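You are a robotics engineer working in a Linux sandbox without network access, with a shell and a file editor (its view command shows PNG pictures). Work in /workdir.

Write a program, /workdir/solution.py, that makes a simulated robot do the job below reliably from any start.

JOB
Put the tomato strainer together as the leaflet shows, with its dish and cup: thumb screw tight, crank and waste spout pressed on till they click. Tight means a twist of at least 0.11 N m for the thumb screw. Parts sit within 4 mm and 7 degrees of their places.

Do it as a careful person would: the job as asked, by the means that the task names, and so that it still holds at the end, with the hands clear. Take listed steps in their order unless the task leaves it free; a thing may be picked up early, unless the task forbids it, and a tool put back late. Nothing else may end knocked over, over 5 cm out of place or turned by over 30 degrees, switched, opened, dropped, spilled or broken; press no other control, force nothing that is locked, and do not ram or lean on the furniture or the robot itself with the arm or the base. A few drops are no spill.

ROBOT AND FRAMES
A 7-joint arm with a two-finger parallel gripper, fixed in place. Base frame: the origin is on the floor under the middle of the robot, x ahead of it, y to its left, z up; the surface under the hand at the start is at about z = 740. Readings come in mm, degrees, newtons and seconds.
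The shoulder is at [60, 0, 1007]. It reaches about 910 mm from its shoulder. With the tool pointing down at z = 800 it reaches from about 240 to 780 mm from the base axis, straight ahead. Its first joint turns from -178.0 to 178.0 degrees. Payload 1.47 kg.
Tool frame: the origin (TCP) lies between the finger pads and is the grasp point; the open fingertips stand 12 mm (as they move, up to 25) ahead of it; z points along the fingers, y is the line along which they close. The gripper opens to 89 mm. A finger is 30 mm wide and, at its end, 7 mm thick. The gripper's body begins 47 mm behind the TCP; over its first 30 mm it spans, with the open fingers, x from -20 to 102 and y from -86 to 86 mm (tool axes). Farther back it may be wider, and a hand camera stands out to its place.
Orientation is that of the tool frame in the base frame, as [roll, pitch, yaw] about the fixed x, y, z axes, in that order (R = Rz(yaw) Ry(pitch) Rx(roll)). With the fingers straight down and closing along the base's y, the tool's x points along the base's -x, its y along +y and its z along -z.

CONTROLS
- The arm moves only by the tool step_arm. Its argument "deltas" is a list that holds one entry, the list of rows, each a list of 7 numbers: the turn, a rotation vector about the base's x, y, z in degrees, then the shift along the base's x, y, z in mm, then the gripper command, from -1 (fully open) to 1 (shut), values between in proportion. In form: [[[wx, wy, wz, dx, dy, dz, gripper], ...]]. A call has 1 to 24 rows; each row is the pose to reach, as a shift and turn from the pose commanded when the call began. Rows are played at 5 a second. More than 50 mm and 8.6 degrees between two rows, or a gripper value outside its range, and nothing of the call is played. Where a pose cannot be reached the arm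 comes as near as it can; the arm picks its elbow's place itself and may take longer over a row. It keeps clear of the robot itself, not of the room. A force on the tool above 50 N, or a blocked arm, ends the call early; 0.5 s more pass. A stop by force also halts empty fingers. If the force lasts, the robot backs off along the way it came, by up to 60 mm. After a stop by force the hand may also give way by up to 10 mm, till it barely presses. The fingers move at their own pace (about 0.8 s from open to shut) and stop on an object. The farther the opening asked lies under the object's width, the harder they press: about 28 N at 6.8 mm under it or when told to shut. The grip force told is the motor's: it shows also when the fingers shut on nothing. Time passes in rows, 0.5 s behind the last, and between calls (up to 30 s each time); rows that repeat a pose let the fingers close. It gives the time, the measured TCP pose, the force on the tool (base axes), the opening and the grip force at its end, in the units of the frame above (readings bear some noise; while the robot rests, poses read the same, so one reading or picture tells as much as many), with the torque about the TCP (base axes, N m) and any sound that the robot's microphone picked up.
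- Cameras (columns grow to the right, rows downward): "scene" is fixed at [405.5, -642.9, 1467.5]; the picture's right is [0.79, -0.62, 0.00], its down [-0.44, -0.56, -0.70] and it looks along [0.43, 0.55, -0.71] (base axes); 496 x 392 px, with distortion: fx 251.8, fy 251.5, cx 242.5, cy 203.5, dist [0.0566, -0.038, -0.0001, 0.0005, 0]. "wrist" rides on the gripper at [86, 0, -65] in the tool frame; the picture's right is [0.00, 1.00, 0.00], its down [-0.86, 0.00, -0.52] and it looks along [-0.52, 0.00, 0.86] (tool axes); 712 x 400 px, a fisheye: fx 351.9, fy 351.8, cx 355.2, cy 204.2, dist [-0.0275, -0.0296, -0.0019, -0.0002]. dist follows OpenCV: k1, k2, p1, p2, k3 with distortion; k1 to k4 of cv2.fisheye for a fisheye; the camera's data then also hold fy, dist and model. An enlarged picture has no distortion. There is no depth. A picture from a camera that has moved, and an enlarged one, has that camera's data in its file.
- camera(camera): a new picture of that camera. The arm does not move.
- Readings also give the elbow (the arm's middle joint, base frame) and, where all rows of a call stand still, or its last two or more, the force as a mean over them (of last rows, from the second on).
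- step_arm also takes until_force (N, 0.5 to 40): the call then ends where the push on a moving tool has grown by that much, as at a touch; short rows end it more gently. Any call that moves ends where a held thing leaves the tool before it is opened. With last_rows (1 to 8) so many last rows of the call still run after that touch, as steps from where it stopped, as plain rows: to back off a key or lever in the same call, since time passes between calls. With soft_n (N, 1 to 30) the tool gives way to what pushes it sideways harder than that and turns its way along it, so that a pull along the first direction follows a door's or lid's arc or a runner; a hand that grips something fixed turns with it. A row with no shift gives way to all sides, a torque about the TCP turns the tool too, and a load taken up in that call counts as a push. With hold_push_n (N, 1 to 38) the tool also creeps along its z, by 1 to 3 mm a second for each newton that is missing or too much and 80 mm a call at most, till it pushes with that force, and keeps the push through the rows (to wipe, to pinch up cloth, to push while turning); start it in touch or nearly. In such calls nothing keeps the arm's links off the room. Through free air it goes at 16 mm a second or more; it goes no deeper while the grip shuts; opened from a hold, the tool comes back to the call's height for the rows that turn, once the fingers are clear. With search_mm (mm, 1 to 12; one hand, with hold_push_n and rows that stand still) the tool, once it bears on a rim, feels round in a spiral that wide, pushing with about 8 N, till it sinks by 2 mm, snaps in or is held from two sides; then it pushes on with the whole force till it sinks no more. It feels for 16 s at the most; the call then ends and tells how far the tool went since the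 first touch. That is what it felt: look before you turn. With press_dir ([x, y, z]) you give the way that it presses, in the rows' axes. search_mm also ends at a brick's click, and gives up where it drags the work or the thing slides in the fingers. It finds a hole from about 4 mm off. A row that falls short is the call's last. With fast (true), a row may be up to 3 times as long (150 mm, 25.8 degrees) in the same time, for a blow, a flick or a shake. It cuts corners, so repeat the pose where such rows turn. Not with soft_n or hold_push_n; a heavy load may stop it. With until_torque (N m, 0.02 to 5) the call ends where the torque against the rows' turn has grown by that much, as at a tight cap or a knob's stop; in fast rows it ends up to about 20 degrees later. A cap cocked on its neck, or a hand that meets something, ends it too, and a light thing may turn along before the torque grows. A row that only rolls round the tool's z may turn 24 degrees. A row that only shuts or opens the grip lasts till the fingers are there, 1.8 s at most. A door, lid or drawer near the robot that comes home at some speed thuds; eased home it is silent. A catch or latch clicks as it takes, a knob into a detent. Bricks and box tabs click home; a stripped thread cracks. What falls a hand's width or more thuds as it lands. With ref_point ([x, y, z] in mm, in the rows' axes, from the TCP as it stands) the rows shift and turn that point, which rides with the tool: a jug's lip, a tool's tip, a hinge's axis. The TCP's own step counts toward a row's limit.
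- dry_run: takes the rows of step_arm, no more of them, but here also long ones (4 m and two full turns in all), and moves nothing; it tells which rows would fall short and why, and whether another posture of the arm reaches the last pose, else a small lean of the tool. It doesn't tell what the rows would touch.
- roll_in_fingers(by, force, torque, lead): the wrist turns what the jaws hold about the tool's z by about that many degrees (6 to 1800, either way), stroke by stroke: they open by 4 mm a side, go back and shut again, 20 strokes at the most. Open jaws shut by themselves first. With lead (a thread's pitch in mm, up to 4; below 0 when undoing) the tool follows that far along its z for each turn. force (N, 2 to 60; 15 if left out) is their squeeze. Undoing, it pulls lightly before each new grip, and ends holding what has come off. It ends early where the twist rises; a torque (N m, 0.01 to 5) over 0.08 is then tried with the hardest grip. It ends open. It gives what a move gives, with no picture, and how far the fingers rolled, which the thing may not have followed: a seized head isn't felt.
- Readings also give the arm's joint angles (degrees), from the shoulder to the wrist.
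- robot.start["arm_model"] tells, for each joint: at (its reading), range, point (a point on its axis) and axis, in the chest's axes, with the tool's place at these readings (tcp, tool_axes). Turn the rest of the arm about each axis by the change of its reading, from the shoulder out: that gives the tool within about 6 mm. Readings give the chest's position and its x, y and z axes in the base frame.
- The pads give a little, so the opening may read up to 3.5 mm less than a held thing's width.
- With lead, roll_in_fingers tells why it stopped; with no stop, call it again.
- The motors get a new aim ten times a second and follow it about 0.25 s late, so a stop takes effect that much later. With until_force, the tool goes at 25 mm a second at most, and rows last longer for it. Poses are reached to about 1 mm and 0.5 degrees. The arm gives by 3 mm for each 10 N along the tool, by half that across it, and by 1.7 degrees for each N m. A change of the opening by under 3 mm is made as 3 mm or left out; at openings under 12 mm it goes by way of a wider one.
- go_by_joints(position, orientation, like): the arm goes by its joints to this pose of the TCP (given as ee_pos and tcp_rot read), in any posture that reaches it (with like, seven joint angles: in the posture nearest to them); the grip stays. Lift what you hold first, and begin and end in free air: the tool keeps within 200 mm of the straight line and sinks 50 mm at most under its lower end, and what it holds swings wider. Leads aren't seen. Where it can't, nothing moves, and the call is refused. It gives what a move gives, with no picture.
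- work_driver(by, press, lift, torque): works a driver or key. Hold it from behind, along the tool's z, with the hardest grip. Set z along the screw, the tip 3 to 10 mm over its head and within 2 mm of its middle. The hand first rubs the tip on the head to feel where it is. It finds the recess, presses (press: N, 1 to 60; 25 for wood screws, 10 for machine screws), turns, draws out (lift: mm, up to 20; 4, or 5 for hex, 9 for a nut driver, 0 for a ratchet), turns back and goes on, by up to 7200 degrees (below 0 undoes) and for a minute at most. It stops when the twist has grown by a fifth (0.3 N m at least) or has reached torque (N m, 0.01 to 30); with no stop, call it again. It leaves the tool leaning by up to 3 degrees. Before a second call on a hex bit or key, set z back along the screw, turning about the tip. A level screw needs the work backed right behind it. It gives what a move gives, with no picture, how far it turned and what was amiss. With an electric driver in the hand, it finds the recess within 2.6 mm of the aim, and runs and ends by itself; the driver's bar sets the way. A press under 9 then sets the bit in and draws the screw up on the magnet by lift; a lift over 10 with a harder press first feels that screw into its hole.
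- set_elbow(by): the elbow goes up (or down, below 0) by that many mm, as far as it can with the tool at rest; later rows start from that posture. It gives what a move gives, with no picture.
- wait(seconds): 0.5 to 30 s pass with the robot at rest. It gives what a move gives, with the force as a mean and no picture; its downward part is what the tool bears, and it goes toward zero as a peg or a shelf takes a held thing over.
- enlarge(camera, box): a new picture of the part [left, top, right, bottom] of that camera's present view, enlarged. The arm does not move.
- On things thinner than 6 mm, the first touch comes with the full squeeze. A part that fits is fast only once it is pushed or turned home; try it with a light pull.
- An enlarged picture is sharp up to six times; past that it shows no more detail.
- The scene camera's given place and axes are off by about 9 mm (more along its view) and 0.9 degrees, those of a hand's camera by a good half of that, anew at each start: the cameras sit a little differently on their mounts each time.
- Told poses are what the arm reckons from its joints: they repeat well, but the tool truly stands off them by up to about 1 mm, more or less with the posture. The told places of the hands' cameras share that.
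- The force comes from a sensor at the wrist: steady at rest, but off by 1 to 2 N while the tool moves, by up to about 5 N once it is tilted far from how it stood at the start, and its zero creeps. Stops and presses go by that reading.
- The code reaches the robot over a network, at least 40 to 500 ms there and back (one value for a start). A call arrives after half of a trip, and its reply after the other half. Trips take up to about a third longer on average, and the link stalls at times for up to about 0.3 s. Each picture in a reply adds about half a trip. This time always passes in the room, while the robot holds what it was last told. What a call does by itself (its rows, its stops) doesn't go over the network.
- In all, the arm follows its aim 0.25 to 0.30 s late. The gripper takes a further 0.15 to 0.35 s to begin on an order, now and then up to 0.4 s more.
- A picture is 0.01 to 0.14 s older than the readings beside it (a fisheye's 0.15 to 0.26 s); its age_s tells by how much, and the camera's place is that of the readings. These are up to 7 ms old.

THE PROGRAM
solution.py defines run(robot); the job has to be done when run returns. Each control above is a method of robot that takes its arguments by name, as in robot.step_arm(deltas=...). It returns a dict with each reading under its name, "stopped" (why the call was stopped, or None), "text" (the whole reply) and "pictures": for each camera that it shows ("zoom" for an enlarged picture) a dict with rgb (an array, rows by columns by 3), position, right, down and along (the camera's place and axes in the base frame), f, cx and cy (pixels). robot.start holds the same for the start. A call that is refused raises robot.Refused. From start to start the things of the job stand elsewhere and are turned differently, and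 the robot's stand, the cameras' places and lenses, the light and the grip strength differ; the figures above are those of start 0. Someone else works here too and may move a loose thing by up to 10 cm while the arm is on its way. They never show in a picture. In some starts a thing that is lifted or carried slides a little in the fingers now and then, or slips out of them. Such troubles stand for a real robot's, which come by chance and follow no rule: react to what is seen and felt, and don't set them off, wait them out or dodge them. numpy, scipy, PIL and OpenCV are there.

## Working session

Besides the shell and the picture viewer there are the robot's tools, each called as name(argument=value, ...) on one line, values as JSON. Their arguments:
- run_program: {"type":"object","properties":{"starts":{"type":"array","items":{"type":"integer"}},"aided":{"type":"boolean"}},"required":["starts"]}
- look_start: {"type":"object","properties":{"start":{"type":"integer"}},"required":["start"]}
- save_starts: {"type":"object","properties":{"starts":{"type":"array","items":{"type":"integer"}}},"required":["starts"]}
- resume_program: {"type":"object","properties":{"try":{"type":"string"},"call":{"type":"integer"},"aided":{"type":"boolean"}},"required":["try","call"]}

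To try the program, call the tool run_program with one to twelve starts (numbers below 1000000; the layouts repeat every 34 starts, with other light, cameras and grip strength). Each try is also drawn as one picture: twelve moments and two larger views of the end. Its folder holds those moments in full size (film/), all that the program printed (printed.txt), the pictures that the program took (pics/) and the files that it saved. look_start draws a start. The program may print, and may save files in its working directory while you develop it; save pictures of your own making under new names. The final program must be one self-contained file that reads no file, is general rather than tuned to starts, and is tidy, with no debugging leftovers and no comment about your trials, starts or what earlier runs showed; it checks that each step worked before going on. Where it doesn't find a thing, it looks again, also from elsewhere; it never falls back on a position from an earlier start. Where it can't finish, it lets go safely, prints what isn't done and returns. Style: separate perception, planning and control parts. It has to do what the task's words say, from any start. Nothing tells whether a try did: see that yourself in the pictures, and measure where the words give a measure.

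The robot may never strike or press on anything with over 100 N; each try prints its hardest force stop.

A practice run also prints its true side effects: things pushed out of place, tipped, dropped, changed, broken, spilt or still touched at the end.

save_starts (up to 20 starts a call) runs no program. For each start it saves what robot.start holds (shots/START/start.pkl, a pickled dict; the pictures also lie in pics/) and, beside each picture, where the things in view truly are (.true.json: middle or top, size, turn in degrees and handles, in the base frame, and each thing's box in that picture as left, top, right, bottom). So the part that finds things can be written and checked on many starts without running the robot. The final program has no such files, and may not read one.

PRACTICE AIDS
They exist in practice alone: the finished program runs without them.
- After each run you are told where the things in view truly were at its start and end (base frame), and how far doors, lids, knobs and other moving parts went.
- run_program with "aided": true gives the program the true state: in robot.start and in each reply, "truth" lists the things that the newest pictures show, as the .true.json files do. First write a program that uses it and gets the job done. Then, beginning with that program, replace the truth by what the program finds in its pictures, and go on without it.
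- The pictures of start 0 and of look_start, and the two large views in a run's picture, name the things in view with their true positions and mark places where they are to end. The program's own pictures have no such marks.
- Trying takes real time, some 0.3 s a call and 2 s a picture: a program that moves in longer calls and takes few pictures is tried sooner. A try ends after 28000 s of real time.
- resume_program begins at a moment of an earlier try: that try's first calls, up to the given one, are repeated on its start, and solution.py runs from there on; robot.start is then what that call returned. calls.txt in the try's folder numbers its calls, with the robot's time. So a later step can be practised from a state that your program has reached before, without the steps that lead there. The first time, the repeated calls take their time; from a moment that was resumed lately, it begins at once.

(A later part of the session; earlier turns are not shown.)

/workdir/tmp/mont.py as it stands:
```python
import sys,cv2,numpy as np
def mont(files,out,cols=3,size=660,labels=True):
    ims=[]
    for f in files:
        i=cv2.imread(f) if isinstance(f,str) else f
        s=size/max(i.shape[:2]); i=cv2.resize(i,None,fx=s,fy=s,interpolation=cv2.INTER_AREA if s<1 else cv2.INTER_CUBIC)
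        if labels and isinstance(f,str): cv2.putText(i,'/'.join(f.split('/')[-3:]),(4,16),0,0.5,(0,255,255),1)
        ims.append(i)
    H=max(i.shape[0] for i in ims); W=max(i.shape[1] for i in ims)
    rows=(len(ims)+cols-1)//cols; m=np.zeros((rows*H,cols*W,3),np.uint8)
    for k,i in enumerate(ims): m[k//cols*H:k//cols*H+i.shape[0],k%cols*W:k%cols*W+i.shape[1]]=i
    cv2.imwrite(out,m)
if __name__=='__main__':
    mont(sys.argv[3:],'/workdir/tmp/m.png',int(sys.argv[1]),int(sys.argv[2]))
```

```bash
cd /workdir && cat src/25_find.py; cat src/15_parts.py
```

```text
# =============================================================================
# Perception: finding things by their colours and outlines
# =============================================================================

COLOURS = ('table', 'wood', 'orange', 'yellow', 'blue', 'black', 'pale', 'hidden')
WOOD, HIDDEN = COLOURS.index('wood'), COLOURS.index('hidden')

# What a pixel of a colour (column) counts where a thing's colour (row) should be seen.
CREDIT = np.array([[0, 0, 0, 0, 0, 0, 0, 0],
                   [-1, 1, 0, 0, 0, 0, 0, 0],
                   [-1, -0.3, 1, -0.3, -0.5, -0.3, -0.5, 0],
                   [-1, -0.3, 0.5, 1, -0.5, -0.3, -0.5, 0],
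                   [-1, -0.7, -0.5, -0.5, 1, 0.3, -0.3, 0],
                   [-1, -0.7, -0.5, -0.5, 0, 1, 0, 0],
                   [-1, -0.7, -0.5, -0.5, -0.5, 0.5, 1, 0]])


def table_tone(views):
    """The logarithm of the table's green, by which colours are told in any light."""
    pixels = np.log(np.vstack([cv2.blur(view.rgb, (3, 3))[::4, ::4].reshape(-1, 3) for view in views]) + 4.0)
    green = (pixels[:, 0] - pixels[:, 1] < -0.1) & (pixels[:, 2] - pixels[:, 1] < -0.03)
    return np.median(pixels[green] if green.any() else pixels, axis=0)


def colour_map(view, tone, hand):
    """Each pixel's colour.  The hand and the room round the table count as hidden."""
    light = np.log(cv2.GaussianBlur(view.rgb.astype(np.float32), (0, 0), 0.8) + 4) - tone
    red, blue, bright = light[..., 0] - light[..., 1], light[..., 2] - light[..., 1], light[..., 1]
    rules = {'yellow': (blue < -0.5) & (red < 0.75), 'orange': red > 0.7, 'blue': blue - red > 0.25,
             'wood': (red > 0.25) & (red - blue > 0.33), 'table': (red + blue < 0.2) & (np.abs(bright + 0.1) < 0.6),
             'black': bright < -0.35}
    colours = np.select(list(rules.values()), [COLOURS.index(c) for c in rules], COLOURS.index('pale')).astype(np.uint8)
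    hidden = (colours == COLOURS.index('black')) & (grown(drawing(hand, view.tool, view), 18) > 0)
    table = cv2.findNonZero(cv2.erode(np.uint8(colours == 0), np.ones((7, 7))))
    if table is not None and view.fisheye is not None:
        room = cv2.fillConvexPoly(np.ones_like(colours), cv2.convexHull(table), 0)
        hidden |= (room > 0) & ((colours != COLOURS.index('orange')) | (bright < -1))
    colours[hidden] = HIDDEN
    return colours


def table_outline(views):
    """The corners of as much of the table top as the views show."""
    points = []
    for view in views:
        _, labels, stats, _ = cv2.connectedComponentsWithStats(cv2.erode(np.uint8(view.colours == 0), np.ones((9, 9))))
        if len(stats) > 1:
            points.append(view.at_height(np.argwhere(labels == 1 + stats[1:, 4].argmax())[::20, ::-1], TABLE))
    points = np.vstack(points)[:, :2]
    return cv2.convexHull(np.float32(points[np.linalg.norm(points, axis=1) < 1300]))


def grown(mask, pixels):
    return cv2.dilate(mask, np.ones((2 * pixels + 1, 2 * pixels + 1), np.uint8))


def paint(shape, T, pixels, size):
    """A picture of a shape's colours (0: none), given where its points fall."""
    canvas = np.zeros(size[::-1], np.uint8)
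    corners = np.split(np.int32(np.clip(pixels, -2000, 3000) * 8), np.cumsum([len(lump) for _, lump in shape.lumps]))
    for i in np.argsort(shape.lump_centres @ T[2, :3]):
        cv2.fillConvexPoly(canvas, cv2.convexHull(corners[i]), COLOURS.index(shape.lumps[i][0]), shift=3)
    return canvas


def drawing(shape, T, view):
    return paint(shape, T, view.project(apply(T, shape.points)), view.size)


class Search:
    """Looks for one thing in some views; what the other known things account for is left out."""

    def __init__(self, name, views, known):
        self.shape, self.views, self.colour = SHAPES[name], views, COLOURS.index(MARKS[name][0])
        self.mark = np.array(MARKS[name][1], float)
        self.maps = []
        for view in views:
            colours = view.colours.copy()
            for other, T in known.items():
                if other != name:
                    drawn = grown(drawing(SHAPES[other], T, view), 7 if other == 'leaflet' else 2)
                    taken = drawn > 0 if other == 'leaflet' else CREDIT[drawn, colours] > 0
                    colours[taken & ((colours != WOOD) | (self.colour == WOOD) | (other == 'leaflet'))] = HIDDEN
            self.maps.append(colours)

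    def score(self, T):
        """Near 1 where the outline at T fills a patch of the right colours in all views."""
        credit = area = 0.0
        for view, colours in zip(self.views, self.maps):
            pixels = view.project(apply(T, self.shape.points))
            band = int(np.clip(0.15 * self.shape.radius * view.scale_at(T[:3, 3]), 3, 12))
            low = np.maximum(pixels.min(0) - band, 0).astype(int)
            high = np.minimum(pixels.max(0) + band + 2, view.size).astype(int)
            if np.any(high - low < 2):
                continue
            drawn, seen = paint(self.shape, T, pixels - low, high - low), colours[low[1]:high[1], low[0]:high[0]]
            around = (grown(np.uint8(drawn == self.colour), band) > 0) & (drawn == 0)
            credit += CREDIT[drawn, seen].sum() - np.sum(around & (seen == self.colour))
            area += np.sum((drawn > 0) * np.where(seen == HIDDEN, 0.15, 1.0))
        return credit / (area + 40)

    def seeds(self, height):
        """Where the middles of patches of the thing's colour would lie at that height."""
        found = []
        for view, colours in zip(self.views, self.maps):
            patch = cv2.morphologyEx(np.uint8(colours == self.colour), cv2.MORPH_CLOSE, np.ones((3, 3)))
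            for erosion in (3, 9, 21):
                _, _, stats, middles = cv2.connectedComponentsWithStats(cv2.erode(patch, np.ones((erosion,) * 2)))
                for stat, middle in zip(stats[1:], middles[1:]):
                    point = view.at_height(middle, height)[0]
                    span = (max(stat[2:4]) + erosion) / view.scale_at(point)
                    if (0.3 < span / self.shape.radius < 4 and norm(point[:2]) < 1150
                            and all(norm(point - other) > 0.25 * self.shape.radius for other in found)):
                        found.append(point)
        return found

    def climb(self, T, free=False):
        """Slides and turns the thing as long as its score grows; if free, also lifts and tilts it."""
        score, step = self.score(T), 0.15 * self.shape.radius
        while step > 0.7:
            turn = np.degrees(step / self.shape.radius)
            tries = [shifted(T, sign * step * axis) for axis in ((X, Y, Z) if free else (X, Y)) for sign in (1, -1)]
            tries += [turned(T, sign * turn * axis, apply(T, self.mark))
                      for axis in ((X, Y, Z) if free else (Z,)) for sign in (1, -1)]
            scores = [self.score(t) for t in tries]
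            if max(scores) > score + 1e-3:
                T, score = tries[int(np.argmax(scores))], max(scores)
            else:
                step /= 2
        return score, T

    def candidates(self, ways, possible=lambda point: True):
        """Scores and poses, the best first.  ways: poses whose place on the table and turn about z are open."""
        tries = []
        for way in ways:
            yaws = (0,) if self.shape.round and abs(way[2, 2]) > 0.99 else range(0, 360, 30)
            for seed in filter(possible, self.seeds(apply(way, self.mark)[2])):
                poses = (turned(way, Z * yaw, (0, 0, 0)) for yaw in yaws)
                poses = (shifted(T, seed - apply(T, self.mark)) for T in poses)
                tries += best_first((self.score(T), T) for T in poses)[:2]
        return best_first(self.climb(T) for _, T in best_first(tries)[:4 + len(ways)])

    def guesses_round(self, rough, ways):
        """The likeliest pose near a rough one for each way to lie, and some that are lifted or tilted."""
        centre = apply(rough, self.shape.centre)
        found = [self.candidates([way], lambda point: norm((point - centre)[:2]) < self.shape.radius + 25)
                 for way in ways]
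        guesses = [rough] + [some[0][1] for some in found if some]
        freed = [T for _, T in best_first(self.climb(T, free=True) for T in guesses)[:2]]
        return guesses + freed + self.tumbled(freed[0])

    def tumbled(self, T):
        """The likeliest poses at any tilt that have the thing's mark where T has it, or higher."""
        mark = apply(T, self.mark)
        spins = [rot(Z * spin) @ rot(X * flip) for spin in range(0, 360, 20) for flip in (0, 180)]
        turns = [*(T[:3, :3] @ spins), *Rotation.random(250, 0).as_matrix()]
        poses = (pose(mark + Z * lift - R @ self.mark, R) for R in turns for lift in (0, 18, 40))
        rough = self.distinct(best_first((self.score(P), P) for P in poses), 12)
        return self.distinct(best_first(self.climb(P, free=True) for P in rough), 5)

    def distinct(self, scored, count):
        """The first few of some scored poses that are turned differently."""
        picked = []
        for _, T in scored:
            turns = [angle_between(T[:3, 2], P[:3, 2]) if self.shape.round else turn_between(T, P) for P in picked]
            if len(picked) < count and min(turns, default=180) > 18:
                picked.append(T)
        return picked


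def best_first(scored):
    return sorted(scored, key=itemgetter(0), reverse=True)


# =============================================================================
# Perception: where a part is exactly
# =============================================================================

class Squeezed(Shape):
    """A soft thing, narrowed along a direction of the base frame."""

    def __init__(self, shape, direction, share):
        super().__init__(*shape.solids)
        self.direction, self.share = direction, share

    def edges(self, T, eye, spacing):
        points, tangents = super().edges(T, eye, spacing)
        return points - (1 - self.share) * np.outer((points - T[:3, 3]) @ self.direction, self.direction), tangents


def sight(shape, guesses, views, spread, axes, enough):
    """The best agreement and pose of fits from each guess, narrow and then wide, up to one that is good enough."""
    best = 0.0, guesses[0]
    for guess, reaches in product(guesses, ((1.5, 1, 0.7, 0.5), (7, 3.5, 1.7, 0.8, 0.5))):
        T = fit_pose(shape, guess, views, spread, pose(apply(guess, shape.centre), axes), reaches)
        best = max(best, (agreement(shape, T, views), T), key=itemgetter(0))
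        if best[0] > enough:
            break
    return best


def lookalikes(name, T):
    """Poses whose outlines can't be told from T's from afar."""
    if name == 'auger':
        return [T @ pose(axes=rot(Z * spin)) for spin in range(0, 360, 60)]
    if name in ('spout', 'bushing'):
        return [T, turned(T, T[:3, 0] * 180, apply(T, SHAPES[name].centre))]
    return [T]


def level_axes(T):
    return axes_from(Z, T[:3, 2] if abs(T[2, 2]) < 0.9 else X)


def sight_lying(name, guess, views):
    """A part that rests on something, at the guess's height and tilt."""
    spread = (10, 10, 1.8, 0.9, 0.9, 10) if name == 'hopper' else (10, 10, 0.6, 30 if name == 'auger' else 0.5, 0.5, 10)
    return sight(SHAPES[name], lookalikes(name, guess), views, spread, level_axes(guess), enough=1)


def polished(fit, attempt, enough):
    """Tries for a better fit near the last one as long as that helps."""
    for _ in range(5):
        before = fit[0]
        if before < enough:
            fit = best_first([fit, attempt(fit[1])])[0]
        if fit[0] < before + 0.015:
            break
    return fit


def sight_anyhow(name, guesses, views):
    """A part that may lie in any way."""
    shape, spread = SHAPES[name], (10, 10, 8, 30 if name == 'auger' else 10, 10, 10)

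    def attempt(T):
        axes, centre = level_axes(T), apply(T, shape.centre)
        nudged = [T] + [shifted(T, side * step) for step in (*axes.T * 6, T[:3, 2] * 14) for side in (1, -1)]
        nudged += [turned(T, side * 9 * axis, centre) for axis in axes.T[1:] for side in (1, -1)]
        return sight(shape, nudged, views, spread, axes, enough=0.8)

    best = 0.0, guesses[0]
    for fit in best_first(sight_lying(name, T, views) for T in guesses)[:4]:
        if best[0] < 0.75:
            best = best_first([best, polished(fit, attempt, 0.8)])[0]
    return best


def sight_held(name, held, view):
    """A part in the fingers, where it may have slid.  Returns the agreement and its pose in the tool frame."""
    tool, shapes = view.tool, [SHAPES[name]]
    if name == 'bushing':
        shapes = [Squeezed(SHAPES[name], tool[:3, 1], share) for share in (0.92, 0.94, 0.96, 0.98)]
    spread = (4, 0.5, 4, 8 if name == 'auger' else 2, 7, 2)

    def best_of(T, pitches, shifts):
        guesses = [tool @ turned(pose((x, 0, z)), Y * pitch, (0, 0, 14)) @ inverse(tool) @ T
                   for pitch, x, z in product(pitches, shifts, shifts)]
        fits = [sight(shape, guesses, [view], spread, tool[:3, :3], enough=1) for shape in shapes]
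        return max(fits, key=lambda fit: fit[0] - 0.03 * min(norm((fit[1] - T)[:3, 3]), 5))

    fit = best_of(tool @ held, (0,), (0,))
    if fit[0] < 0.7 or not is_near(fit[1], tool @ held, 1.2, 1.5):
        fit = best_first([(fit[0] + 0.025, fit[1]), best_of(tool @ held, (0, 7, -7, 14, -14), (0, 5, -5))])[0]
        if fit[0] < 0.65:
            fit = best_first([fit, best_of(tool @ held, (23, -23, 35, -35, 50, -50), (0, 6, -6))])[0]
        fit = polished(fit, lambda T: best_of(T, (0, 3.5, -3.5), (0, 2.5, -2.5)), enough=1)
    return fit[0], inverse(tool) @ fit[1]


def sight_seated(name, guess, views):
    """A part in its seat, which leaves it little play but along and about its own z."""
    sideways = 3 if name in ('dish', 'cup', 'plunger') else 1.2
    guesses = [guess @ pose((0, 0, along)) for along in (0, 4, -4, 9, -9)]
    if name == 'crank':
        guesses = [guess @ pose(axes=rot(Z * spin)) for spin in (0, 8, -8, 18, -18, 35, -35, 60, -60, 90, -90)]
    spread = (12, 12, 3, 2, 2, 12) if name == 'crank' else (sideways, sideways, 4, 2, 2, 12)
    return sight(SHAPES[name], guesses, views, spread, guess[:3, :3], enough=0.85)


def rod(colour, *outline, **more):
    """Solid lathe from its outer (r, z) points, by rising z."""
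    return Lathe(colour, [*outline, (0, outline[-1][1]), (0, outline[0][1])], **more)


# The stand's frame lies on the table under the throat; its x points to the spout.
AXIS_HEIGHT = 104.8
BARREL = pose((0, 0, AXIS_HEIGHT), axes_from(X, -Z))
BOARD_TOP, THROAT_TOP, BOSS_TOP = 12.0, 154.8, 144.8
REAR_X, BOSS_X, MOUTH_X = -40.0, 63.0, 75.0

STAND = Shape(
    Block('wood', (-59.8, -69.9, 0), (257.8, 69.9, BOARD_TOP), corner=2),
    Lathe('pale', [(26.9, -37.5), (26.9, 46), (31.4, 50), (31.4, MOUTH_X), (27.1, MOUTH_X), (25.4, 72.5),
                   (25.4, 50), (21.9, 50), (19.9, 47.6), (19.9, -30), (10.3, -30), (10.3, -38), (11.8, REAR_X),
                   (22.8, REAR_X)], BARREL),
    Lathe('pale', [(24, 114), (24, THROAT_TOP), (20.4, THROAT_TOP), (18.4, 152.5), (18.4, 114)], smooth=(0, 4)),
    Lathe('pale', [(8, 132), (8, BOSS_TOP), (4.6, BOSS_TOP), (3.1, 143.1), (3.1, 132)],
          pose((BOSS_X, 0, 0)), smooth=(0, 4)),
    rod('pale', (40, BOARD_TOP), (40, 18.8)),
    Block('pale', (-18, -13, 15), (18, 13, 82), corner=3),
    *(rod('pale', (4.4, BOARD_TOP), (4.4, 13.5), place=pose((x, y, 0)), smooth=(0,))
      for x in (-48, 246) for y in (-58, 58)))

SHAPES = {
    'stand': STAND,
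    'leaflet': Shape(*(Block('pale', (x, -1, 0), (x + 105, 1, 282), pose((0, 96.5 * side, 0), rot(X * 20 * side)))
                       for x in (-210, -105, 0, 105) for side in (-1, 1))),
    'rest': Shape(*(Block('wood', (x, -32, 0), (x + 111, 32, 10)) for x in np.arange(5) * 111 - 277.5)),
    'dish': Shape(Block('pale', (-45, -54.1, 0), (45, 54.1, 42.1), corner=11.75, wall=3.3)),
    'cup': Shape(Lathe('yellow', [(25, 0), (28, 52), (24.9, 52), (22, 3), (0, 3), (0, 0)], smooth=(3,))),
    'auger': Shape(rod('pale', (3, 0), (4.9, 2), (4.9, 42)),
                   rod('pale', (19, 42), (19, 45.6), (11, 45.6), (11, 147), (4.1, 226.8), smooth=(2, 3)),
                   Coil('pale', [(50.9, 19), (62.8, 19), (74.7, 19), (86.6, 19), (98.5, 19), (110.5, 19),
                                  (121.9, 18.1), (130, 16.4), (138, 16.4), (146, 16.4), (154.1, 15.5),
                                  (162.1, 14.6), (170.2, 13.6), (178.2, 12.7), (186.3, 11.7), (194.3, 10.8),
                                  (202.3, 9.8), (210.3, 8.9), (218.4, 8)], 2.95)),
    'screen': Shape(Lathe('pale', [(22.9, 0), (24.9, 2), (24.9, 9), (22.8, 9), (22.8, 17), (24.9, 17), (24.9, 29),
                                   (21.6, 29), (13, 96), (13, 108), (11.4, 110), (9, 110), (17.6, 0)])),
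    'screw': Shape(rod('pale', (2, 0), (2.8, 1), (2.8, 19.7), smooth=(1,)),
                   rod('black', (4.9, 19.7), (4.9, 24), (12.2, 24), (12.2, 36.5), (10.7, 38))),
    'bushing': Shape(Lathe('blue', [(8.3, 0), (9.8, 1.8), (9.8, 9), (16, 9), (16, 21), (5.4, 21), (5.4, 2), (7, 0)])),
    'crank': Shape(Lathe('pale', [(11, 0), (11, 25), (0, 25), (0, 18), (5.4, 18), (5.4, 1.8), (7.3, 0)], smooth=(3, 4)),
                   Block('pale', (8.5, -7, 18.35), (73.6, 7, 25)),
                   rod('orange', (7.8, 25), (11, 32), (11, 66), (6.9, 72), place=pose((68, 0, 0)), smooth=(1, 2))),
    'spout': Shape(Lathe('orange', [(18, 0), (18, 50), (14.3, 50), (9, 12), (13.4, 12), (13.4, 2.2), (15.1, 0)])),
    'hopper': Shape(Lathe('pale', [(18, 0), (18, 15), (24, 15), (24, 26.6), (58.4, 68.7), (58.4, 88), (53.7, 88),
                                    (53.7, 69), (20.3, 29), (14.6, 26), (14.6, 0)], smooth=(7, 8, 9)), exact_to=0.75),
    'plunger': Shape(rod('orange', (13.5, 0), (13.5, 29), (19.5, 29), (19.5, 34.2), (11, 40.2), (11, 111.5),
                         (15.9, 119), (15.9, 123.5), (10.8, 128.5), smooth=(1, 4, 5))),
    'block': Shape(Block('wood', (-56, -30, 0), (56, 30, 24)),
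                   Lathe('wood', [(3.6, 23), (3.6, 24), (3.5, 24), (3.5, 23)], pose((-37, 0, 0)), smooth=(0, 1, 3)),
                   Lathe('wood', [(14.4, 23), (14.4, 24), (14.3, 24), (14.3, 23)], pose((31, 0, 0)), smooth=(0, 1, 3))),
}


# The colour by which each thing is first picked out, and the middle of that patch.
MARKS = {'stand': ('wood', (115, 0, 12)), 'leaflet': ('pale', (0, 0, 90)), 'rest': ('wood', (0, 0, 10)),
         'block': ('wood', (0, 0, 15)), 'dish': ('pale', (0, 0, 21)), 'cup': ('yellow', (0, 0, 26)),
         'auger': ('pale', (0, 0, 115)), 'screen': ('pale', (0, 0, 45)), 'screw': ('black', (0, 0, 30)),
         'bushing': ('blue', (0, 0, 12)), 'crank': ('orange', (68, 0, 48)), 'spout': ('orange', (0, 0, 25)),
         'hopper': ('pale', (0, 0, 65)), 'plunger': ('orange', (0, 0, 62))}

TABLE, CRADLE = 740.0, 786.0


def on_table(name, T):
    """T lifted or lowered till the thing touches the table."""
    return shifted(T, Z * (TABLE - apply(T, SHAPES[name].points)[:, 2].min()))


def resting(name, tilt):
    """A thing on the table, its z tilted from upright about its x."""
    return on_table(name, pose(axes=rot(X * tilt)))


# How things may lie on a level surface (tilts from upright); the first way is the handiest.
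TILTS = {'dish': (0, 180), 'cup': (0, 86.7, 180), 'auger': (90, 95.8), 'screen': (98.6, 90, 0),
         'screw': (90, 180), 'bushing': (90, 180, 0), 'crank': (-90, 90), 'spout': (90, 0, 180),
         'hopper': (0, 59.5, 180), 'plunger': (0, 92.3, 180)}
CRADLED = ('auger', 'screen', 'bushing', 'spout')


def attitudes(name):
    """All ways that a thing may lie, the one in which it is laid out first."""
    cradled = [pose(Z * CRADLE, rot(X * 90))] if name in CRADLED else []
    return cradled + [resting(name, tilt) for tilt in TILTS.get(name, (0,))]
```

```bash
cd /workdir && for d in runs/04[0-4]_start*; do echo -n "$d "; grep -m1 " stand \[" $d/log.txt | cut -c1-170; done 2>/dev/null; ls runs/044_start69 | head -30; python3 tmp/mont.py 3 480 runs/044_start69/o0028_cal*.jpg
```

```text
runs/040_start12 [28 45s]    stand [569.8 219.7 739.9  -0.1   0.  -90. ] mount [-1.63, 1.51, -5.72, -0.42, 0.32, -0.26] agree [0.85, 0.88, 0.9, 0.86, 0.9]
runs/040_start3 [28 43s]    stand [520.  218.7 739.9  -0.   -0.  -90.1] mount [-4.22, 1.62, -6.3, -0.07, 0.38, -0.37] agree [0.89, 0.89, 0.93, 0.87, 0.95]
runs/040_start47 [27 38s]    stand [570.1 319.7 739.9  -0.   -0.  -90.1] mount [0.02, -1.19, -0.98, -0.43, 0.31, 0.48] agree [0.86, 0.89, 0.93, 0.87, 0.95]
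runs/040_start48 [27 48s]    stand [569.9  70.  740.1  -0.    0.  -90. ] mount [1.13, -0.05, 2.67, -0.16, 0.46, 0.07] agree [0.83, 0.87, 0.91, 0.79, 0.93]
runs/040_start50 [27 36s]    stand [569.9 168.8 740.1  -0.1   0.  -90.1] mount [-2.0, 0.26, -9.78, -0.55, 0.14, 0.09] agree [0.88, 0.89, 0.93, 0.9, 0.96]
runs/040_start9 [27 40s]    stand [570.4 219.5 740.1   0.   -0.  -90.1] mount [-1.97, 0.47, 1.04, 0.09, -0.23, 0.09] agree [0.87, 0.85, 0.91, 0.75, 0.95]
runs/041_start35 [28 54s]    stand [669.1 170.1 740.   -0.1   0.  -90. ] mount [1.11, -1.17, -2.45, -0.46, -0.03, -0.08] agree [0.88, 0.87, 0.9, 0.74, 0.95]
runs/041_start36 [28 40s]    stand [619.4 220.  740.6  -0.    0.1 -90. ] mount [-4.87, 0.1, 0.27, 0.39, 0.49, 0.12] agree [0.85, 0.77, 0.88, 0.73, 0.96]
runs/041_start38 [29 54s]    stand [620.  219.9 740.    0.    0.  -90. ] mount [3.22, -5.15, -4.93, 0.02, -0.28, 0.01] agree [0.85, 0.9, 0.93, 0.86, 0.96]
runs/041_start39 [27 42s]    stand [620.2 269.6 740.2  -0.    0.  -90.1] mount [6.85, 3.28, 6.55, -0.13, -0.14, 0.25] agree [0.89, 0.87, 0.92, 0.85, 0.94]
runs/041_start40 [27 46s]    stand [620.3 119.8 740.3   0.   -0.  -90. ] mount [2.38, 4.1, 6.44, -0.75, -0.03, -0.17] agree [0.89, 0.9, 0.91, 0.87, 0.93]
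runs/041_start41 [27 46s]    stand [670.1 119.8 740.2   0.   -0.  -90.1] mount [0.4, 3.3, -3.91, -0.74, -0.92, 0.05] agree [0.85, 0.83, 0.85, 0.81, 0.9]
runs/041_start44 [27 38s]    stand [570.  120.1 740.2   0.    0.1 -90. ] mount [3.82, 0.53, 1.9, 0.68, 0.18, -0.21] agree [0.84, 0.9, 0.91, 0.85, 0.95]
runs/041_start45 [27 50s]    stand [669.3 120.3 739.7  -0.1   0.  -89.9] mount [0.4, 3.2, -3.79, -0.53, 0.04, 0.12] agree [0.88, 0.9, 0.93, 0.86, 0.95]
runs/041_start51 [27 43s]    stand [670.3 219.3 740.2  -0.   -0.  -90. ] mount [5.07, 0.34, -1.09, -0.58, 0.39, 0.31] agree [0.86, 0.9, 0.92, 0.84, 0.94]
runs/041_start52 [27 46s]    stand [569.7 270.6 740.5   0.    0.  -89.9] mount [1.0, 2.69, 1.47, 0.68, 0.14, -0.33] agree [0.9, 0.83, 0.93, 0.88, 0.95]
runs/042_start39 [335 771s]    seated screen q=0.85 offsets [0.9 0.8 1.8] in stand [ 50.9   0.3 104.5] err [ 0.2 -0.3 -0.1] (true [620.0, 164.0, 843.0] 168.0/92)
runs/043_start39 [343 793s]    seated spout q=1.00 offsets [1.3 2.  1.1] in stand [150.3   0.5 101.7] err [-0.3 -0.7  0.1] (true [621.0, 95.0, 841.0] 134.0/92)
runs/044_start68 [29 46s]    stand [671.1 169.4 740.1  -0.   -0.1 -90. ] mount [-0.91, -4.29, -4.56, -0.1, -0.02, 0.26] agree [0.88, 0.88, 0.91, 0.87, 0.96]
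runs/044_start69 [28 39s]    stand [670.1 168.9 740.5   0.    0.  -89.6] mount [2.71, -2.65, -15.3, -0.1, 0.22, -0.35] agree [0.34, 0.3, 0.68, 0.39, 0.54]
runs/044_start71 [28 43s]    stand [519.6 220.3 740.   -0.   -0.  -89.9] mount [-2.89, 3.0, -11.27, -0.47, 0.29, 0.64] agree [0.89, 0.9, 0.93, 0.89, 0.93]
runs/044_start73 [27 40s]    stand [620.8 269.4 740.7   0.1  -0.2 -90.1] mount [2.29, -5.89, -5.97, 0.24, -0.02, 0.13] agree [0.82, 0.88, 0.91, 0.88, 0.96]
runs/044_start76 [27 39s]    stand [621.4 268.9 739.6   0.   -0.1 -90. ] mount [-6.72, -2.27, 9.25, -0.36, 0.06, 0.39] agree [0.86, 0.83, 0.89, 0.87, 0.93]
runs/044_start77 [28 49s]    stand [572.  220.  740.    0.2  -0.  -90.1] mount [-7.38, 3.8, 9.39, -0.13, 0.11, -0.06] agree [0.83, 0.8, 0.83, 0.87, 0.89]
runs/044_start80 [27 39s]    stand [570.5 219.7 740.1   0.   -0.  -90.1] mount [-3.0, 3.21, 5.25, -0.23, 0.51, -0.4] agree [0.83, 0.87, 0.88, 0.83, 0.92]
runs/044_start81 [27 42s]    stand [570.2 320.1 740.4   0.   -0.  -90. ] mount [-3.13, -4.5, 9.76, -0.16, -0.05, -0.03] agree [0.9, 0.88, 0.92, 0.9, 0.95]
runs/044_start82 [27 40s]    stand [569.5  69.8 740.   -0.    0.1 -90. ] mount [-3.9, 1.12, -4.29, 0.11, -0.15, -0.3] agree [0.87, 0.82, 0.88, 0.73, 0.95]
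runs/044_start83 [28 46s]    stand [569.7 218.9 740.   -0.1  -0.  -90.1] mount [-3.14, 4.93, -10.09, 0.56, -0.4, 0.09] agree [0.88, 0.43, 0.93, 0.9, 0.94]
runs/044_start84 [27 40s]    stand [569.2 169.8 740.6  -0.    0.  -90. ] mount [-1.45, 1.95, 2.73, -0.57, 0.14, 0.33] agree [0.89, 0.87, 0.92, 0.88, 0.96]
runs/044_start87 [27 48s]    stand [569.7 220.2 740.   -0.    0.1 -89.9] mount [-3.01, -1.7, -11.31, 0.1, 0.17, -0.33] agree [0.85, 0.89, 0.93, 0.49, 0.95]
calls.txt
d0028_survey.pkl
d0033_lying_dish.pkl
d0039_held_dish.pkl
d0046_held_dish.pkl
d0051_held_dish.pkl
d0054_held_dish.pkl
d0059_held_dish.pkl
d0064_held_dish.pkl
d0069_held_dish.pkl
d0074_seated_dish.pkl
d0079_lying_cup.pkl
d0097_any_cup.pkl
d0097_lying_cup.pkl
d0103_lying_cup.pkl
d0109_held_cup.pkl
d0115_held_cup.pkl
d0120_seated_cup.pkl
d0125_seated_cup.pkl
d0128_seated_cup.pkl
d0133_lying_cup.pkl
d0139_held_cup.pkl
d0145_held_cup.pkl
d0150_seated_cup.pkl
d0155_seated_cup.pkl
d0158_seated_cup.pkl
d0163_lying_cup.pkl
d0169_held_cup.pkl
d0175_held_cup.pkl
d0180_seated_cup.pkl
```

View /workdir/tmp/m.png

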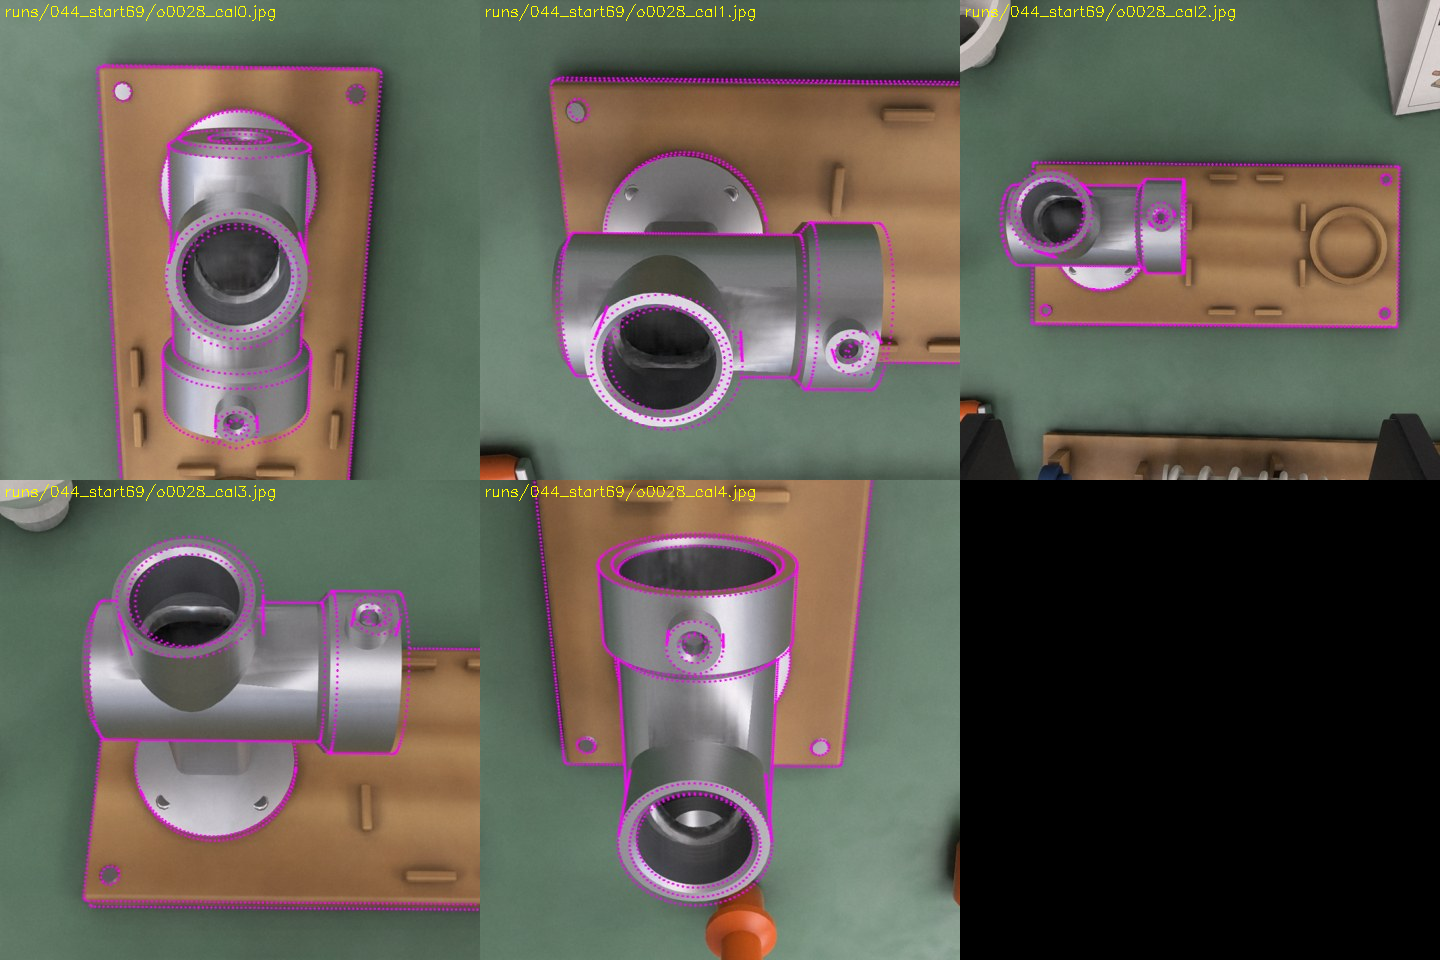

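```bash
cd /workdir && cat tmp/dev.py; ls runs/044_start69/pics | head -20; sed -n 1,32p runs/044_start69/calls.txt | cut -c1-160; cat runs/044_start69/pics/$(ls runs/044_start69/pics | grep json | sed -n 8p); nproc
```

```text
import glob,pickle,sys,time,os,json
sys.path.insert(0,'/workdir/tmp')
from mont import mont
for f in sorted(glob.glob('/workdir/src/*.py')): exec(compile(open(f).read(),f,'exec'))
np.set_printoptions(precision=2,suppress=True,linewidth=200)
def loadv(f,mount=np.eye(4)): return View(pickle.load(open('/workdir/runs/'+f+'.pkl','rb'))[0],mount)
def overlay(v,items,crop=True,size=640):
    im=v.rgb[:,:,::-1].copy(); allp=[]
    for sh,T in items:
        p,_=sh.edges(T,v.eye,4/v.scale_at(apply(T,sh.centre))); 
        for c,pl in v.covers:
            if c is not sh: p=p[~c.hides(pl,p,v.eye)]
        u=v.project(p); allp.append(u[v.holds(u)])
    u=np.vstack(allp)
    if not len(u): return im
    lo=np.maximum(u.min(0)-25,0).astype(int); hi=np.minimum(u.max(0)+25,v.size).astype(int)
    if not crop: lo=np.zeros(2,int); hi=v.size
    s=size/max(hi-lo); im=cv2.resize(im[lo[1]:hi[1],lo[0]:hi[0]],None,fx=s,fy=s,interpolation=cv2.INTER_CUBIC)
    for q in (u-lo+0.5)*s-0.5: cv2.circle(im,(int(q[0]*16),int(q[1]*16)),10,(255,0,255),-1,cv2.LINE_AA,4)
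    return im
def six(T): return np.r_[T[:3,3],rotvec(T[:3,:3])]

def unslim(d):
    v=View.__new__(View); v.__dict__.update(d); v.rgb=cv2.imdecode(d['png'],1)
    lab=cv2.cvtColor(v.rgb.astype(np.float32)/255,cv2.COLOR_RGB2Lab); v.lab=cv2.GaussianBlur(lab*np.float32((1,1.6,1.6)),(0,0),0.7)
    v.covers=[(hand_shape(d['gap']),v.tool)]+[(SHAPES[n],T) for n,T in d['covers']]; return v
def dump(f):
    g,vs,r=pickle.load(open(f,'rb')); return g,[unslim(v) for v in vs],r
000_scene.json
000_scene.png
000_wrist.json
000_wrist.png
003_wrist.json
003_wrist.png
007_wrist.json
007_wrist.png
010_wrist.json
010_wrist.png
014_wrist.json
014_wrist.png
018_zoom.json
018_zoom.png
022_zoom.json
022_zoom.png
025_zoom.json
025_zoom.png
030_zoom.json
030_zoom.png
1 3.0 s go_by_joints
2 4.1 s wait
3 4.2 s camera
4 5.8 s go_by_joints
5 6.8 s wait
6 6.9 s camera
7 9.2 s step_arm
8 10.2 s wait
9 10.4 s camera
10 12.2 s go_by_joints
11 13.2 s wait
12 13.3 s camera
13 21.4 s go_by_joints
14 22.5 s wait
15 22.6 s enlarge
16 25.5 s go_by_joints
17 26.6 s wait
18 26.6 s enlarge
19 29.0 s go_by_joints
20 30.1 s wait
21 30.2 s enlarge
22 31.5 s step_arm
23 33.1 s step_arm
24 34.1 s wait
25 34.2 s enlarge
26 37.6 s go_by_joints
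27 38.6 s wait
28 38.7 s enlarge
29 47.8 s step_arm
30 51.1 s go_by_joints
31 52.5 s step_arm
32 53.6 s wait
{"position": [755.7, 150.8, 1071.4], "right": [0.0105, -1.0, 0.0022], "down": [-0.8564, -0.0078, 0.5162], "along": [-0.5162, -0.0073, -0.8564], "f": 981.3, "cx": 362.0, "cy": 612.3, "age_s": 0.236}2
```

```bash
cd /workdir && cut -c1-230 runs/044_start83/log.txt | grep -v SHORT | sed -n '/STEP fit crank/,$p' | head -120
```

```text
[271 704s] STEP fit crank cpu 102
[271 704s]   grasp crank cost 13 #44 [512. 321. 769.] lean 0>99 face 9
[276 712s]    lying crank q=0.89 moved [-0.6  0.7  0.1] 2deg err [-0.1 -0.9  0.1] (true [510.0, 336.0, 751.0] -173.0/90)
[276 712s]   grasp crank cost 13 #44 [513. 321. 769.] lean 0>-76 face 7
[280 721s]   took crank gap 6.6 27.9
[282 722s]    held crank q=0.92 gap 6.6 change [-0.1 -0.3  0.4  0.8 -0.4  0.3] err [-0.7  0.1 -0. ] (true [510.0, 336.0, 780.0] -173.0/90)
[282 722s]    carry line [509. 336.] h29 > [509. 336.] h59 > [603. 335.] h139
[286 727s]    stand from here [0.  0.2 0.5]
[289 731s]    held crank q=0.92 gap 6.6 change [ 0.  -0.   0.   0.1 -0.   0.1] err [-0.2 -0.5 -1. ] (true [603.0, 336.0, 854.0] -180.0/91)
[290 737s]    step_arm None ['heard: snap'] F [ 0.5  6.  -2.9] gap 6.6
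[290 737s]   push crank True short by -0.7 [600. 294. 871.] lean 15>-4 face 0 F [ 0.5  6.  -2.9] gap 6.6 j [ 40.  25. -10. 104.  -6.  39.  35.]
[295 753s]    seated crank q=0.97 offsets [0.8 0.8 0.1] in stand [-53.8   0.  104. ] err [-0.2 -0.3  0.3] (true [576.0, 309.0, 810.0] 180.0/90)
[295 753s] STEP hang_crank crank cpu 104
[295 753s]   hang crank 10.0
[307 777s]    seated crank q=0.93 offsets [1.  0.8 0.5] in stand [-54.   -0.2 104.1] err [-0.1 -0.2 -0.2] (true [570.0, 309.0, 810.0] 172.0/90)
[307 777s]   hung True 0.9
[307 777s] PRINT The crank is in its place.
[307 777s] STEP fit spout cpu 104
[314 787s]    seated screen q=0.78 offsets [1.1 1.1 1. ] in stand [ 51.1  -0.1 103.9] err [-0.6 -1.  -0.6] (true [571.0, 114.0, 844.0] 31.0/91)
[314 787s]   grasp spout cost 13 #0 [ 414. -274.  802.] lean 0>-134 face -89
[319 795s]    lying spout q=0.98 moved [-1.2 -0.5  0. ] 0deg err [-0.3 -0.2  0.1] (true [413.0, -272.0, 786.0] -71.0/90)
[319 795s]   grasp spout cost 14 #0 [ 413. -274.  802.] lean 0>-89 face -89
[323 805s]   took spout gap 35.9 27.3
[325 806s]    held spout q=0.95 gap 35.9 change [ 0.3 -0.2 -0.3  0.  -0.  -0.2] err [-0.4 -0.   0.1] (true [413.0, -272.0, 831.0] -141.0/90)
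[325 806s]    carry line [ 413. -272.] h73 > [ 505. -104.] h67 > [571.  23.] h130
[329 812s]    stand from here [ 0.2  0.2 -0.2]
[332 816s]    held spout q=0.95 gap 35.9 change [-0.  -0.   0.  -0.   0.   0.1] err [-0.6 -0.6 -0.5] (true [572.0, 23.0, 843.0] 49.0/90)
[333 822s]    step_arm None ['heard: snap'] F [-1.7 -6.7  0.8] gap 35.9
[333 822s]   push spout True short by -0.4 [571.  43. 859.] lean 0>90 face -90 F [-1.7 -6.7  0.8] gap 35.9 j [ -1.  16.   6. 115.  -2.  49.  96.]
[337 827s]    seated spout q=0.97 offsets [0.  1.1 1. ] in stand [149.    1.2 102.1] err [ 0.1 -0.9 -0.4] (true [571.0, 46.0, 842.0] 98.0/92)
[337 827s] STEP level_spout spout cpu 107
[342 842s]    step_arm stopped in row 16: force  [] F [0.1 1.1 0.2] gap 0.0
[351 858s]    seated spout q=0.97 offsets [0.3 1.8 0.8] in stand [149.3  -0.2 103.7] err [-0.5 -0.2 -0.3] (true [570.0, 45.0, 844.0] 45.0/90)
[351 858s]   levelled True [ 0.3 -0.1 -1.3]
[351 858s] PRINT The spout is in its place.
[351 858s] STEP fit hopper cpu 108
[351 858s]   grasp hopper cost 11 #0 [711. 185. 834.] lean 0>-166 face -46
[355 865s]    lying hopper q=0.90 moved [-0.  -0.3 -0. ] 1deg err [-0.1 -1.  -0.2] (true [751.0, 225.0, 784.0] -39.0/0)
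[355 865s]   grasp hopper cost 12 #0 [710. 185. 834.] lean 0>-150 face -46
[359 874s]   took hopper gap 5.5 27.5
[361 875s]    held hopper q=0.87 gap 5.5 change [ 1.5  0.3  0.2  0.1 -0.2  0. ] err [-0.  -0.1 -1. ] (true [751.0, 223.0, 814.0] -40.0/0)
[361 875s]    carry line [751. 223.] h29 > [651. 235.] h201 > [570. 219.] h185
[365 882s]    stand from here [ 0.1  0.3 -0.1]
[368 884s]    held hopper q=0.92 gap 5.5 change [ 0.1  0.  -0.1 -0.1  0.  -0. ] err [-0.9 -0.4 -0.4] (true [571.0, 220.0, 969.0] 36.0/0)
[370 892s]   push hopper True short by -1.0 [596. 170. 974.] lean 0>-56 face 30 F [ 0.3 -1.1  2.1] gap 5.5 j [ 10.  18.   9.  93.  -3.  69. -10.]
[374 897s]    seated hopper q=0.93 offsets [-1.1  0.5  0.1] in stand [  0.5  -0.2 138.7] err [-0.3 -0.3 -0.3] (true [570.0, 219.0, 923.0] 37.0/0)
[374 897s] PRINT The hopper is in its place.
[374 897s] STEP fit plunger cpu 111
[374 897s]   grasp plunger cost 11 #0 [434. 577. 872.] lean 0>0 face 53
[379 905s]    lying plunger q=0.93 moved [-0.3 -2.1  0.5] 1deg err [-0.5 -0.9  0.8] (true [434.0, 576.0, 804.0] 121.0/0)
[379 905s]   grasp plunger cost 15 #0 [434. 576. 873.] lean 0>-113 face 51
[383 915s]   took plunger gap 31.6 27.7
[385 916s]    held plunger q=0.89 gap 31.6 change [ 0.4 -0.3 -0.1 -0.2  0.   0. ] err [ 0.1 -0.7  0.7] (true [433.0, 576.0, 834.0] 121.0/0)
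[385 916s]    carry line [433. 575.] h30 > [570. 279.] h283 > [570. 219.] h253
[386 921s]    step_arm stopped in row 12: the held thing left the tool; the commanded pose is now the measured one [] F [-0.2 -0.5 -0.3] gap 4.7
[386 921s] PRINT Trouble with the plunger: the arm was stopped on its way: stopped in row 12: the held thing left the tool; the commanded pose is now the measured one.
[387 922s]    wait None ['heard: thud, thud'] F [ 0.  -0.6 -0.2] gap 0.0
[388 922s]    TRUTH moved crank [571.0, 308.0, 810.0] -> [576.0, 308.0, 810.0] 180.0 90
[388 922s] PRINT Trouble with the plunger: the plunger slipped out of the fingers.
[388 922s]  search plunger [544.5 334.5 974.9] 0
[405 950s]    lying plunger q=0.15 moved [ 3.5 -0.8 -0.1] 2deg err [ 520.3 -131.9  740.2] (true [70.0, 409.0, 18.0] -67.0/92)
[405 950s]    lying plunger q=0.13 moved [-0.  -0.2 -0.1] 3deg err [ 503.2 -128.6  786.2] (true [70.0, 409.0, 18.0] -67.0/92)
[405 950s]    lying plunger q=0.13 moved [-6.7  1.8  0.1] 3deg err [ 514.  -131.7  740.4] (true [70.0, 409.0, 18.0] -67.0/92)
[405 950s]    lying plunger q=0.13 moved [-0.5  1.2 -0. ] 2deg err [ 508.4 -123.5  786.2] (true [70.0, 409.0, 18.0] -67.0/92)
[405 950s]    lying plunger q=0.19 moved [-0.6  0.2  0.1] 0deg err [ 507.8 -118.3  778.3] (true [70.0, 409.0, 18.0] -67.0/92)
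[405 950s]    lying plunger q=0.11 moved [-6.6 -0.1  0. ] 3deg err [ 514.1 -133.4  740.8] (true [70.0, 409.0, 18.0] -67.0/92)
[405 950s]    lying plunger q=0.19 moved [-2.7  1.3  0.1] 2deg err [ 507.3 -129.   769.4] (true [70.0, 409.0, 18.0] -67.0/92)
[405 950s]    lying plunger q=0.17 moved [-0.6  0.4 -0. ] 0deg err [ 507.8 -120.2  778.5] (true [70.0, 409.0, 18.0] -67.0/92)
[405 950s]    lying plunger q=0.14 moved [-0.8 -0.1  0. ] 1deg err [ 517.2 -128.8  741.4] (true [70.0, 409.0, 18.0] -67.0/92)
[405 950s]    lying plunger q=0.18 moved [-1.3  1.   0.2] 1deg err [ 507.7 -131.   762. ] (true [70.0, 409.0, 18.0] -67.0/92)
[405 950s]    lying plunger q=0.12 moved [ 0.2 -0.4 -0. ] 2deg err [ 505.6 -122.7  777.5] (true [70.0, 409.0, 18.0] -67.0/92)
[405 950s]    anyhow plunger q=0.24 z [-0.03, -1.0, 0.06] err [ 508.1 -134.5  760.4] (true [70.0, 409.0, 18.0] -67.0/92)
[405 950s]    confirm plunger [593.  214.  760.9] False
[424 1015s]    lying plunger q=0.14 moved [-3.  -1.1 -0. ] 2deg err [ 518.6 -140.   740.2] (true [70.0, 409.0, 18.0] -67.0/92)
[424 1015s]    lying plunger q=0.15 moved [ 0.1 -0.3 -0. ] 0deg err [ 502.2 -129.6  786.2] (true [70.0, 409.0, 18.0] -67.0/92)
[424 1015s]    lying plunger q=0.19 moved [-1.4  0.4  0. ] 0deg err [ 510.2 -130.2  740.3] (true [70.0, 409.0, 18.0] -67.0/92)
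[424 1015s]    lying plunger q=0.12 moved [ 1.  -0.6 -0.1] 0deg err [ 507.4 -127.2  786.2] (true [70.0, 409.0, 18.0] -67.0/92)
[424 1015s]    lying plunger q=0.14 moved [-1.7  0.4  0. ] 0deg err [ 510.2 -130.3  740.5] (true [70.0, 409.0, 18.0] -67.0/92)
[424 1015s]    lying plunger q=0.22 moved [-3.7  1.6 -0.1] 4deg err [ 506.4 -117.1  774.5] (true [70.0, 409.0, 18.0] -67.0/92)
[424 1015s]    lying plunger q=0.16 moved [-1.1  0.3  0. ] 0deg err [ 510.4 -130.3  740.4] (true [70.0, 409.0, 18.0] -67.0/92)
[424 1015s]    lying plunger q=0.18 moved [-2.5 -0.1  0. ] 1deg err [ 510.  -126.1  762.2] (true [70.0, 409.0, 18.0] -67.0/92)
[424 1015s]    lying plunger q=0.14 moved [-0.2  0.5  0. ] 1deg err [ 512.  -132.2  728.6] (true [70.0, 409.0, 18.0] -67.0/92)
[424 1015s]    lying plunger q=0.19 moved [ 4.   0.3 -0.1] 4deg err [ 512.9 -121.   731.9] (true [70.0, 409.0, 18.0] -67.0/92)
[424 1015s]    lying plunger q=0.17 moved [ 0.  -0.5  0. ] 1deg err [ 512. -128.  733.] (true [70.0, 409.0, 18.0] -67.0/92)
[424 1015s]    anyhow plunger q=0.29 z [0.06, 1.0, -0.02] err [ 510.4 -129.7  749.7] (true [70.0, 409.0, 18.0] -67.0/92)
[424 1015s]    confirm plunger [594.6 205.9 760.9] False
[442 1071s]    lying plunger q=0.08 moved [-2.3  0.5  0.1] 2deg err [ 215.9 -203.6  786.3] (true [70.0, 409.0, 18.0] -67.0/92)
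[442 1071s]    lying plunger q=0.11 moved [ 0.1  1.2 -0. ] 0deg err [ 205.4 -103.9  786.2] (true [70.0, 409.0, 18.0] -67.0/92)
[442 1071s]    lying plunger q=0.06 moved [ 1.   1.8 -0. ] 2deg err [202.8 -55.2 740.3] (true [70.0, 409.0, 18.0] -67.0/92)
[442 1071s]    lying plunger q=0.14 moved [-0.4 -0.2  0. ] 0deg err [ 202.5 -106.   786.3] (true [70.0, 409.0, 18.0] -67.0/92)
[442 1071s]    lying plunger q=0.09 moved [-8.7 -1.4  0. ] 3deg err [191.1 -57.9 740.4] (true [70.0, 409.0, 18.0] -67.0/92)
[442 1071s]    lying plunger q=0.14 moved [-0.4 -0.2  0. ] 0deg err [ 202.5 -106.   786.3] (true [70.0, 409.0, 18.0] -67.0/92)
[442 1071s]    lying plunger q=0.00 moved [0. 0. 0.] 0deg err [197.6 -53.  779.3] (true [70.0, 409.0, 18.0] -67.0/92)
[442 1071s]    lying plunger q=0.00 moved [0. 0. 0.] 0deg err [197.9 -55.7 782. ] (true [70.0, 409.0, 18.0] -67.0/92)
[442 1071s]    lying plunger q=0.00 moved [0. 0. 0.] 0deg err [194.8 -56.1 780.6] (true [70.0, 409.0, 18.0] -67.0/92)
[442 1071s]    lying plunger q=0.00 moved [0. 0. 0.] 0deg err [198.6 -53.8 780. ] (true [70.0, 409.0, 18.0] -67.0/92)
[442 1071s]    lying plunger q=0.00 moved [0. 0. 0.] 0deg err [196.7 -53.2 778.8] (true [70.0, 409.0, 18.0] -67.0/92)
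[442 1071s]    anyhow plunger q=0.36 z [0.29, 0.16, 0.94] err [ 205.6 -100.7  801.4] (true [70.0, 409.0, 18.0] -67.0/92)
[442 1071s]    confirm plunger [288.  205.3 868.5] False
[453 1116s]    lying plunger q=0.05 moved [-1.4 -1.6  0. ] 0deg err [532.6 -88.9 786.3] (true [70.0, 409.0, 18.0] -67.0/92)
[453 1116s]    lying plunger q=0.12 moved [-0.2  0.4  0.1] 0deg err [514.1 -94.  786.3] (true [70.0, 409.0, 18.0] -67.0/92)
[453 1116s]    lying plunger q=0.13 moved [-1.3  0.9 -0.3] 0deg err [ 509.1 -135.5  740.1] (true [70.0, 409.0, 18.0] -67.0/92)
[453 1116s]    lying plunger q=0.12 moved [ 0.6  1.5 -0.1] 2deg err [515.4 -95.  786.1] (true [70.0, 409.0, 18.0] -67.0/92)
[453 1116s]    lying plunger q=0.17 moved [-0.2  1.1  0.2] 0deg err [ 510.8 -132.8  750.7] (true [70.0, 409.0, 18.0] -67.0/92)
[453 1116s]    lying plunger q=0.12 moved [0.  0.7 0.2] 2deg err [511.8 -96.8 747. ] (true [70.0, 409.0, 18.0] -67.0/92)
[453 1116s]    lying plunger q=0.15 moved [-0.4 -0.1 -0.2] 0deg err [ 510.5 -132.7  751.4] (true [70.0, 409.0, 18.0] -67.0/92)
[453 1116s]    lying plunger q=0.18 moved [ 2.   0.8 -0.2] 2deg err [ 510.9 -126.1  776.4] (true [70.0, 409.0, 18.0] -67.0/92)
[453 1116s]    lying plunger q=0.15 moved [-0.5 -0.2 -0.1] 1deg err [ 510.7 -124.7  736.7] (true [70.0, 409.0, 18.0] -67.0/92)
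[453 1116s]    lying plunger q=0.11 moved [0.  1.4 0.3] 0deg err [ 509.8 -130.9  755.9] (true [70.0, 409.0, 18.0] -67.0/92)
[453 1116s]    lying plunger q=0.11 moved [ 0.3 -0.3 -0. ] 0deg err [ 508.5 -129.8  731.8] (true [70.0, 409.0, 18.0] -67.0/92)
[453 1116s]    anyhow plunger q=0.24 z [0.0, 1.0, 0.0] err [ 511.7 -120.   757.8] (true [70.0, 409.0, 18.0] -67.0/92)
[453 1116s]    confirm plunger [604.1 321.5 740. ] False
[468 1166s]    lying plunger q=0.06 moved [-0.2  0.1 -0.1] 0deg err [220.3 129.5 786.2] (true [70.0, 409.0, 18.0] -67.0/92)
[468 1166s]    lying plunger q=0.07 moved [ 1.2 -0.9  0. ] 0deg err [139.6 162.1 786.3] (true [70.0, 409.0, 18.0] -67.0/92)
[468 1166s]    lying plunger q=0.13 moved [ 2.6 -0.1 -0. ] 1deg err [197.4 210.7 740.3] (true [70.0, 409.0, 18.0] -67.0/92)
[468 1166s]    lying plunger q=0.00 moved [0. 0. 0.] 0deg err [ 41.1 173.8 786.2] (true [70.0, 409.0, 18.0] -67.0/92)
[468 1166s]    lying plunger q=0.00 moved [0. 0. 0.] 0deg err [ 41.1 173.8 786.2] (true [70.0, 409.0, 18.0] -67.0/92)
[468 1166s]    lying plunger q=0.06 moved [0.  0.5 0. ] 1deg err [169.7 169.1 776.2] (true [70.0, 409.0, 18.0] -67.0/92)
[468 1166s]    lying plunger q=0.00 moved [0. 0. 0.] 0deg err [ 41.1 173.8 786.2] (true [70.0, 409.0, 18.0] -67.0/92)
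[468 1166s]    lying plunger q=0.00 moved [0. 0. 0.] 0deg err [ 41.1 173.8 790.8] (true [70.0, 409.0, 18.0] -67.0/92)
```

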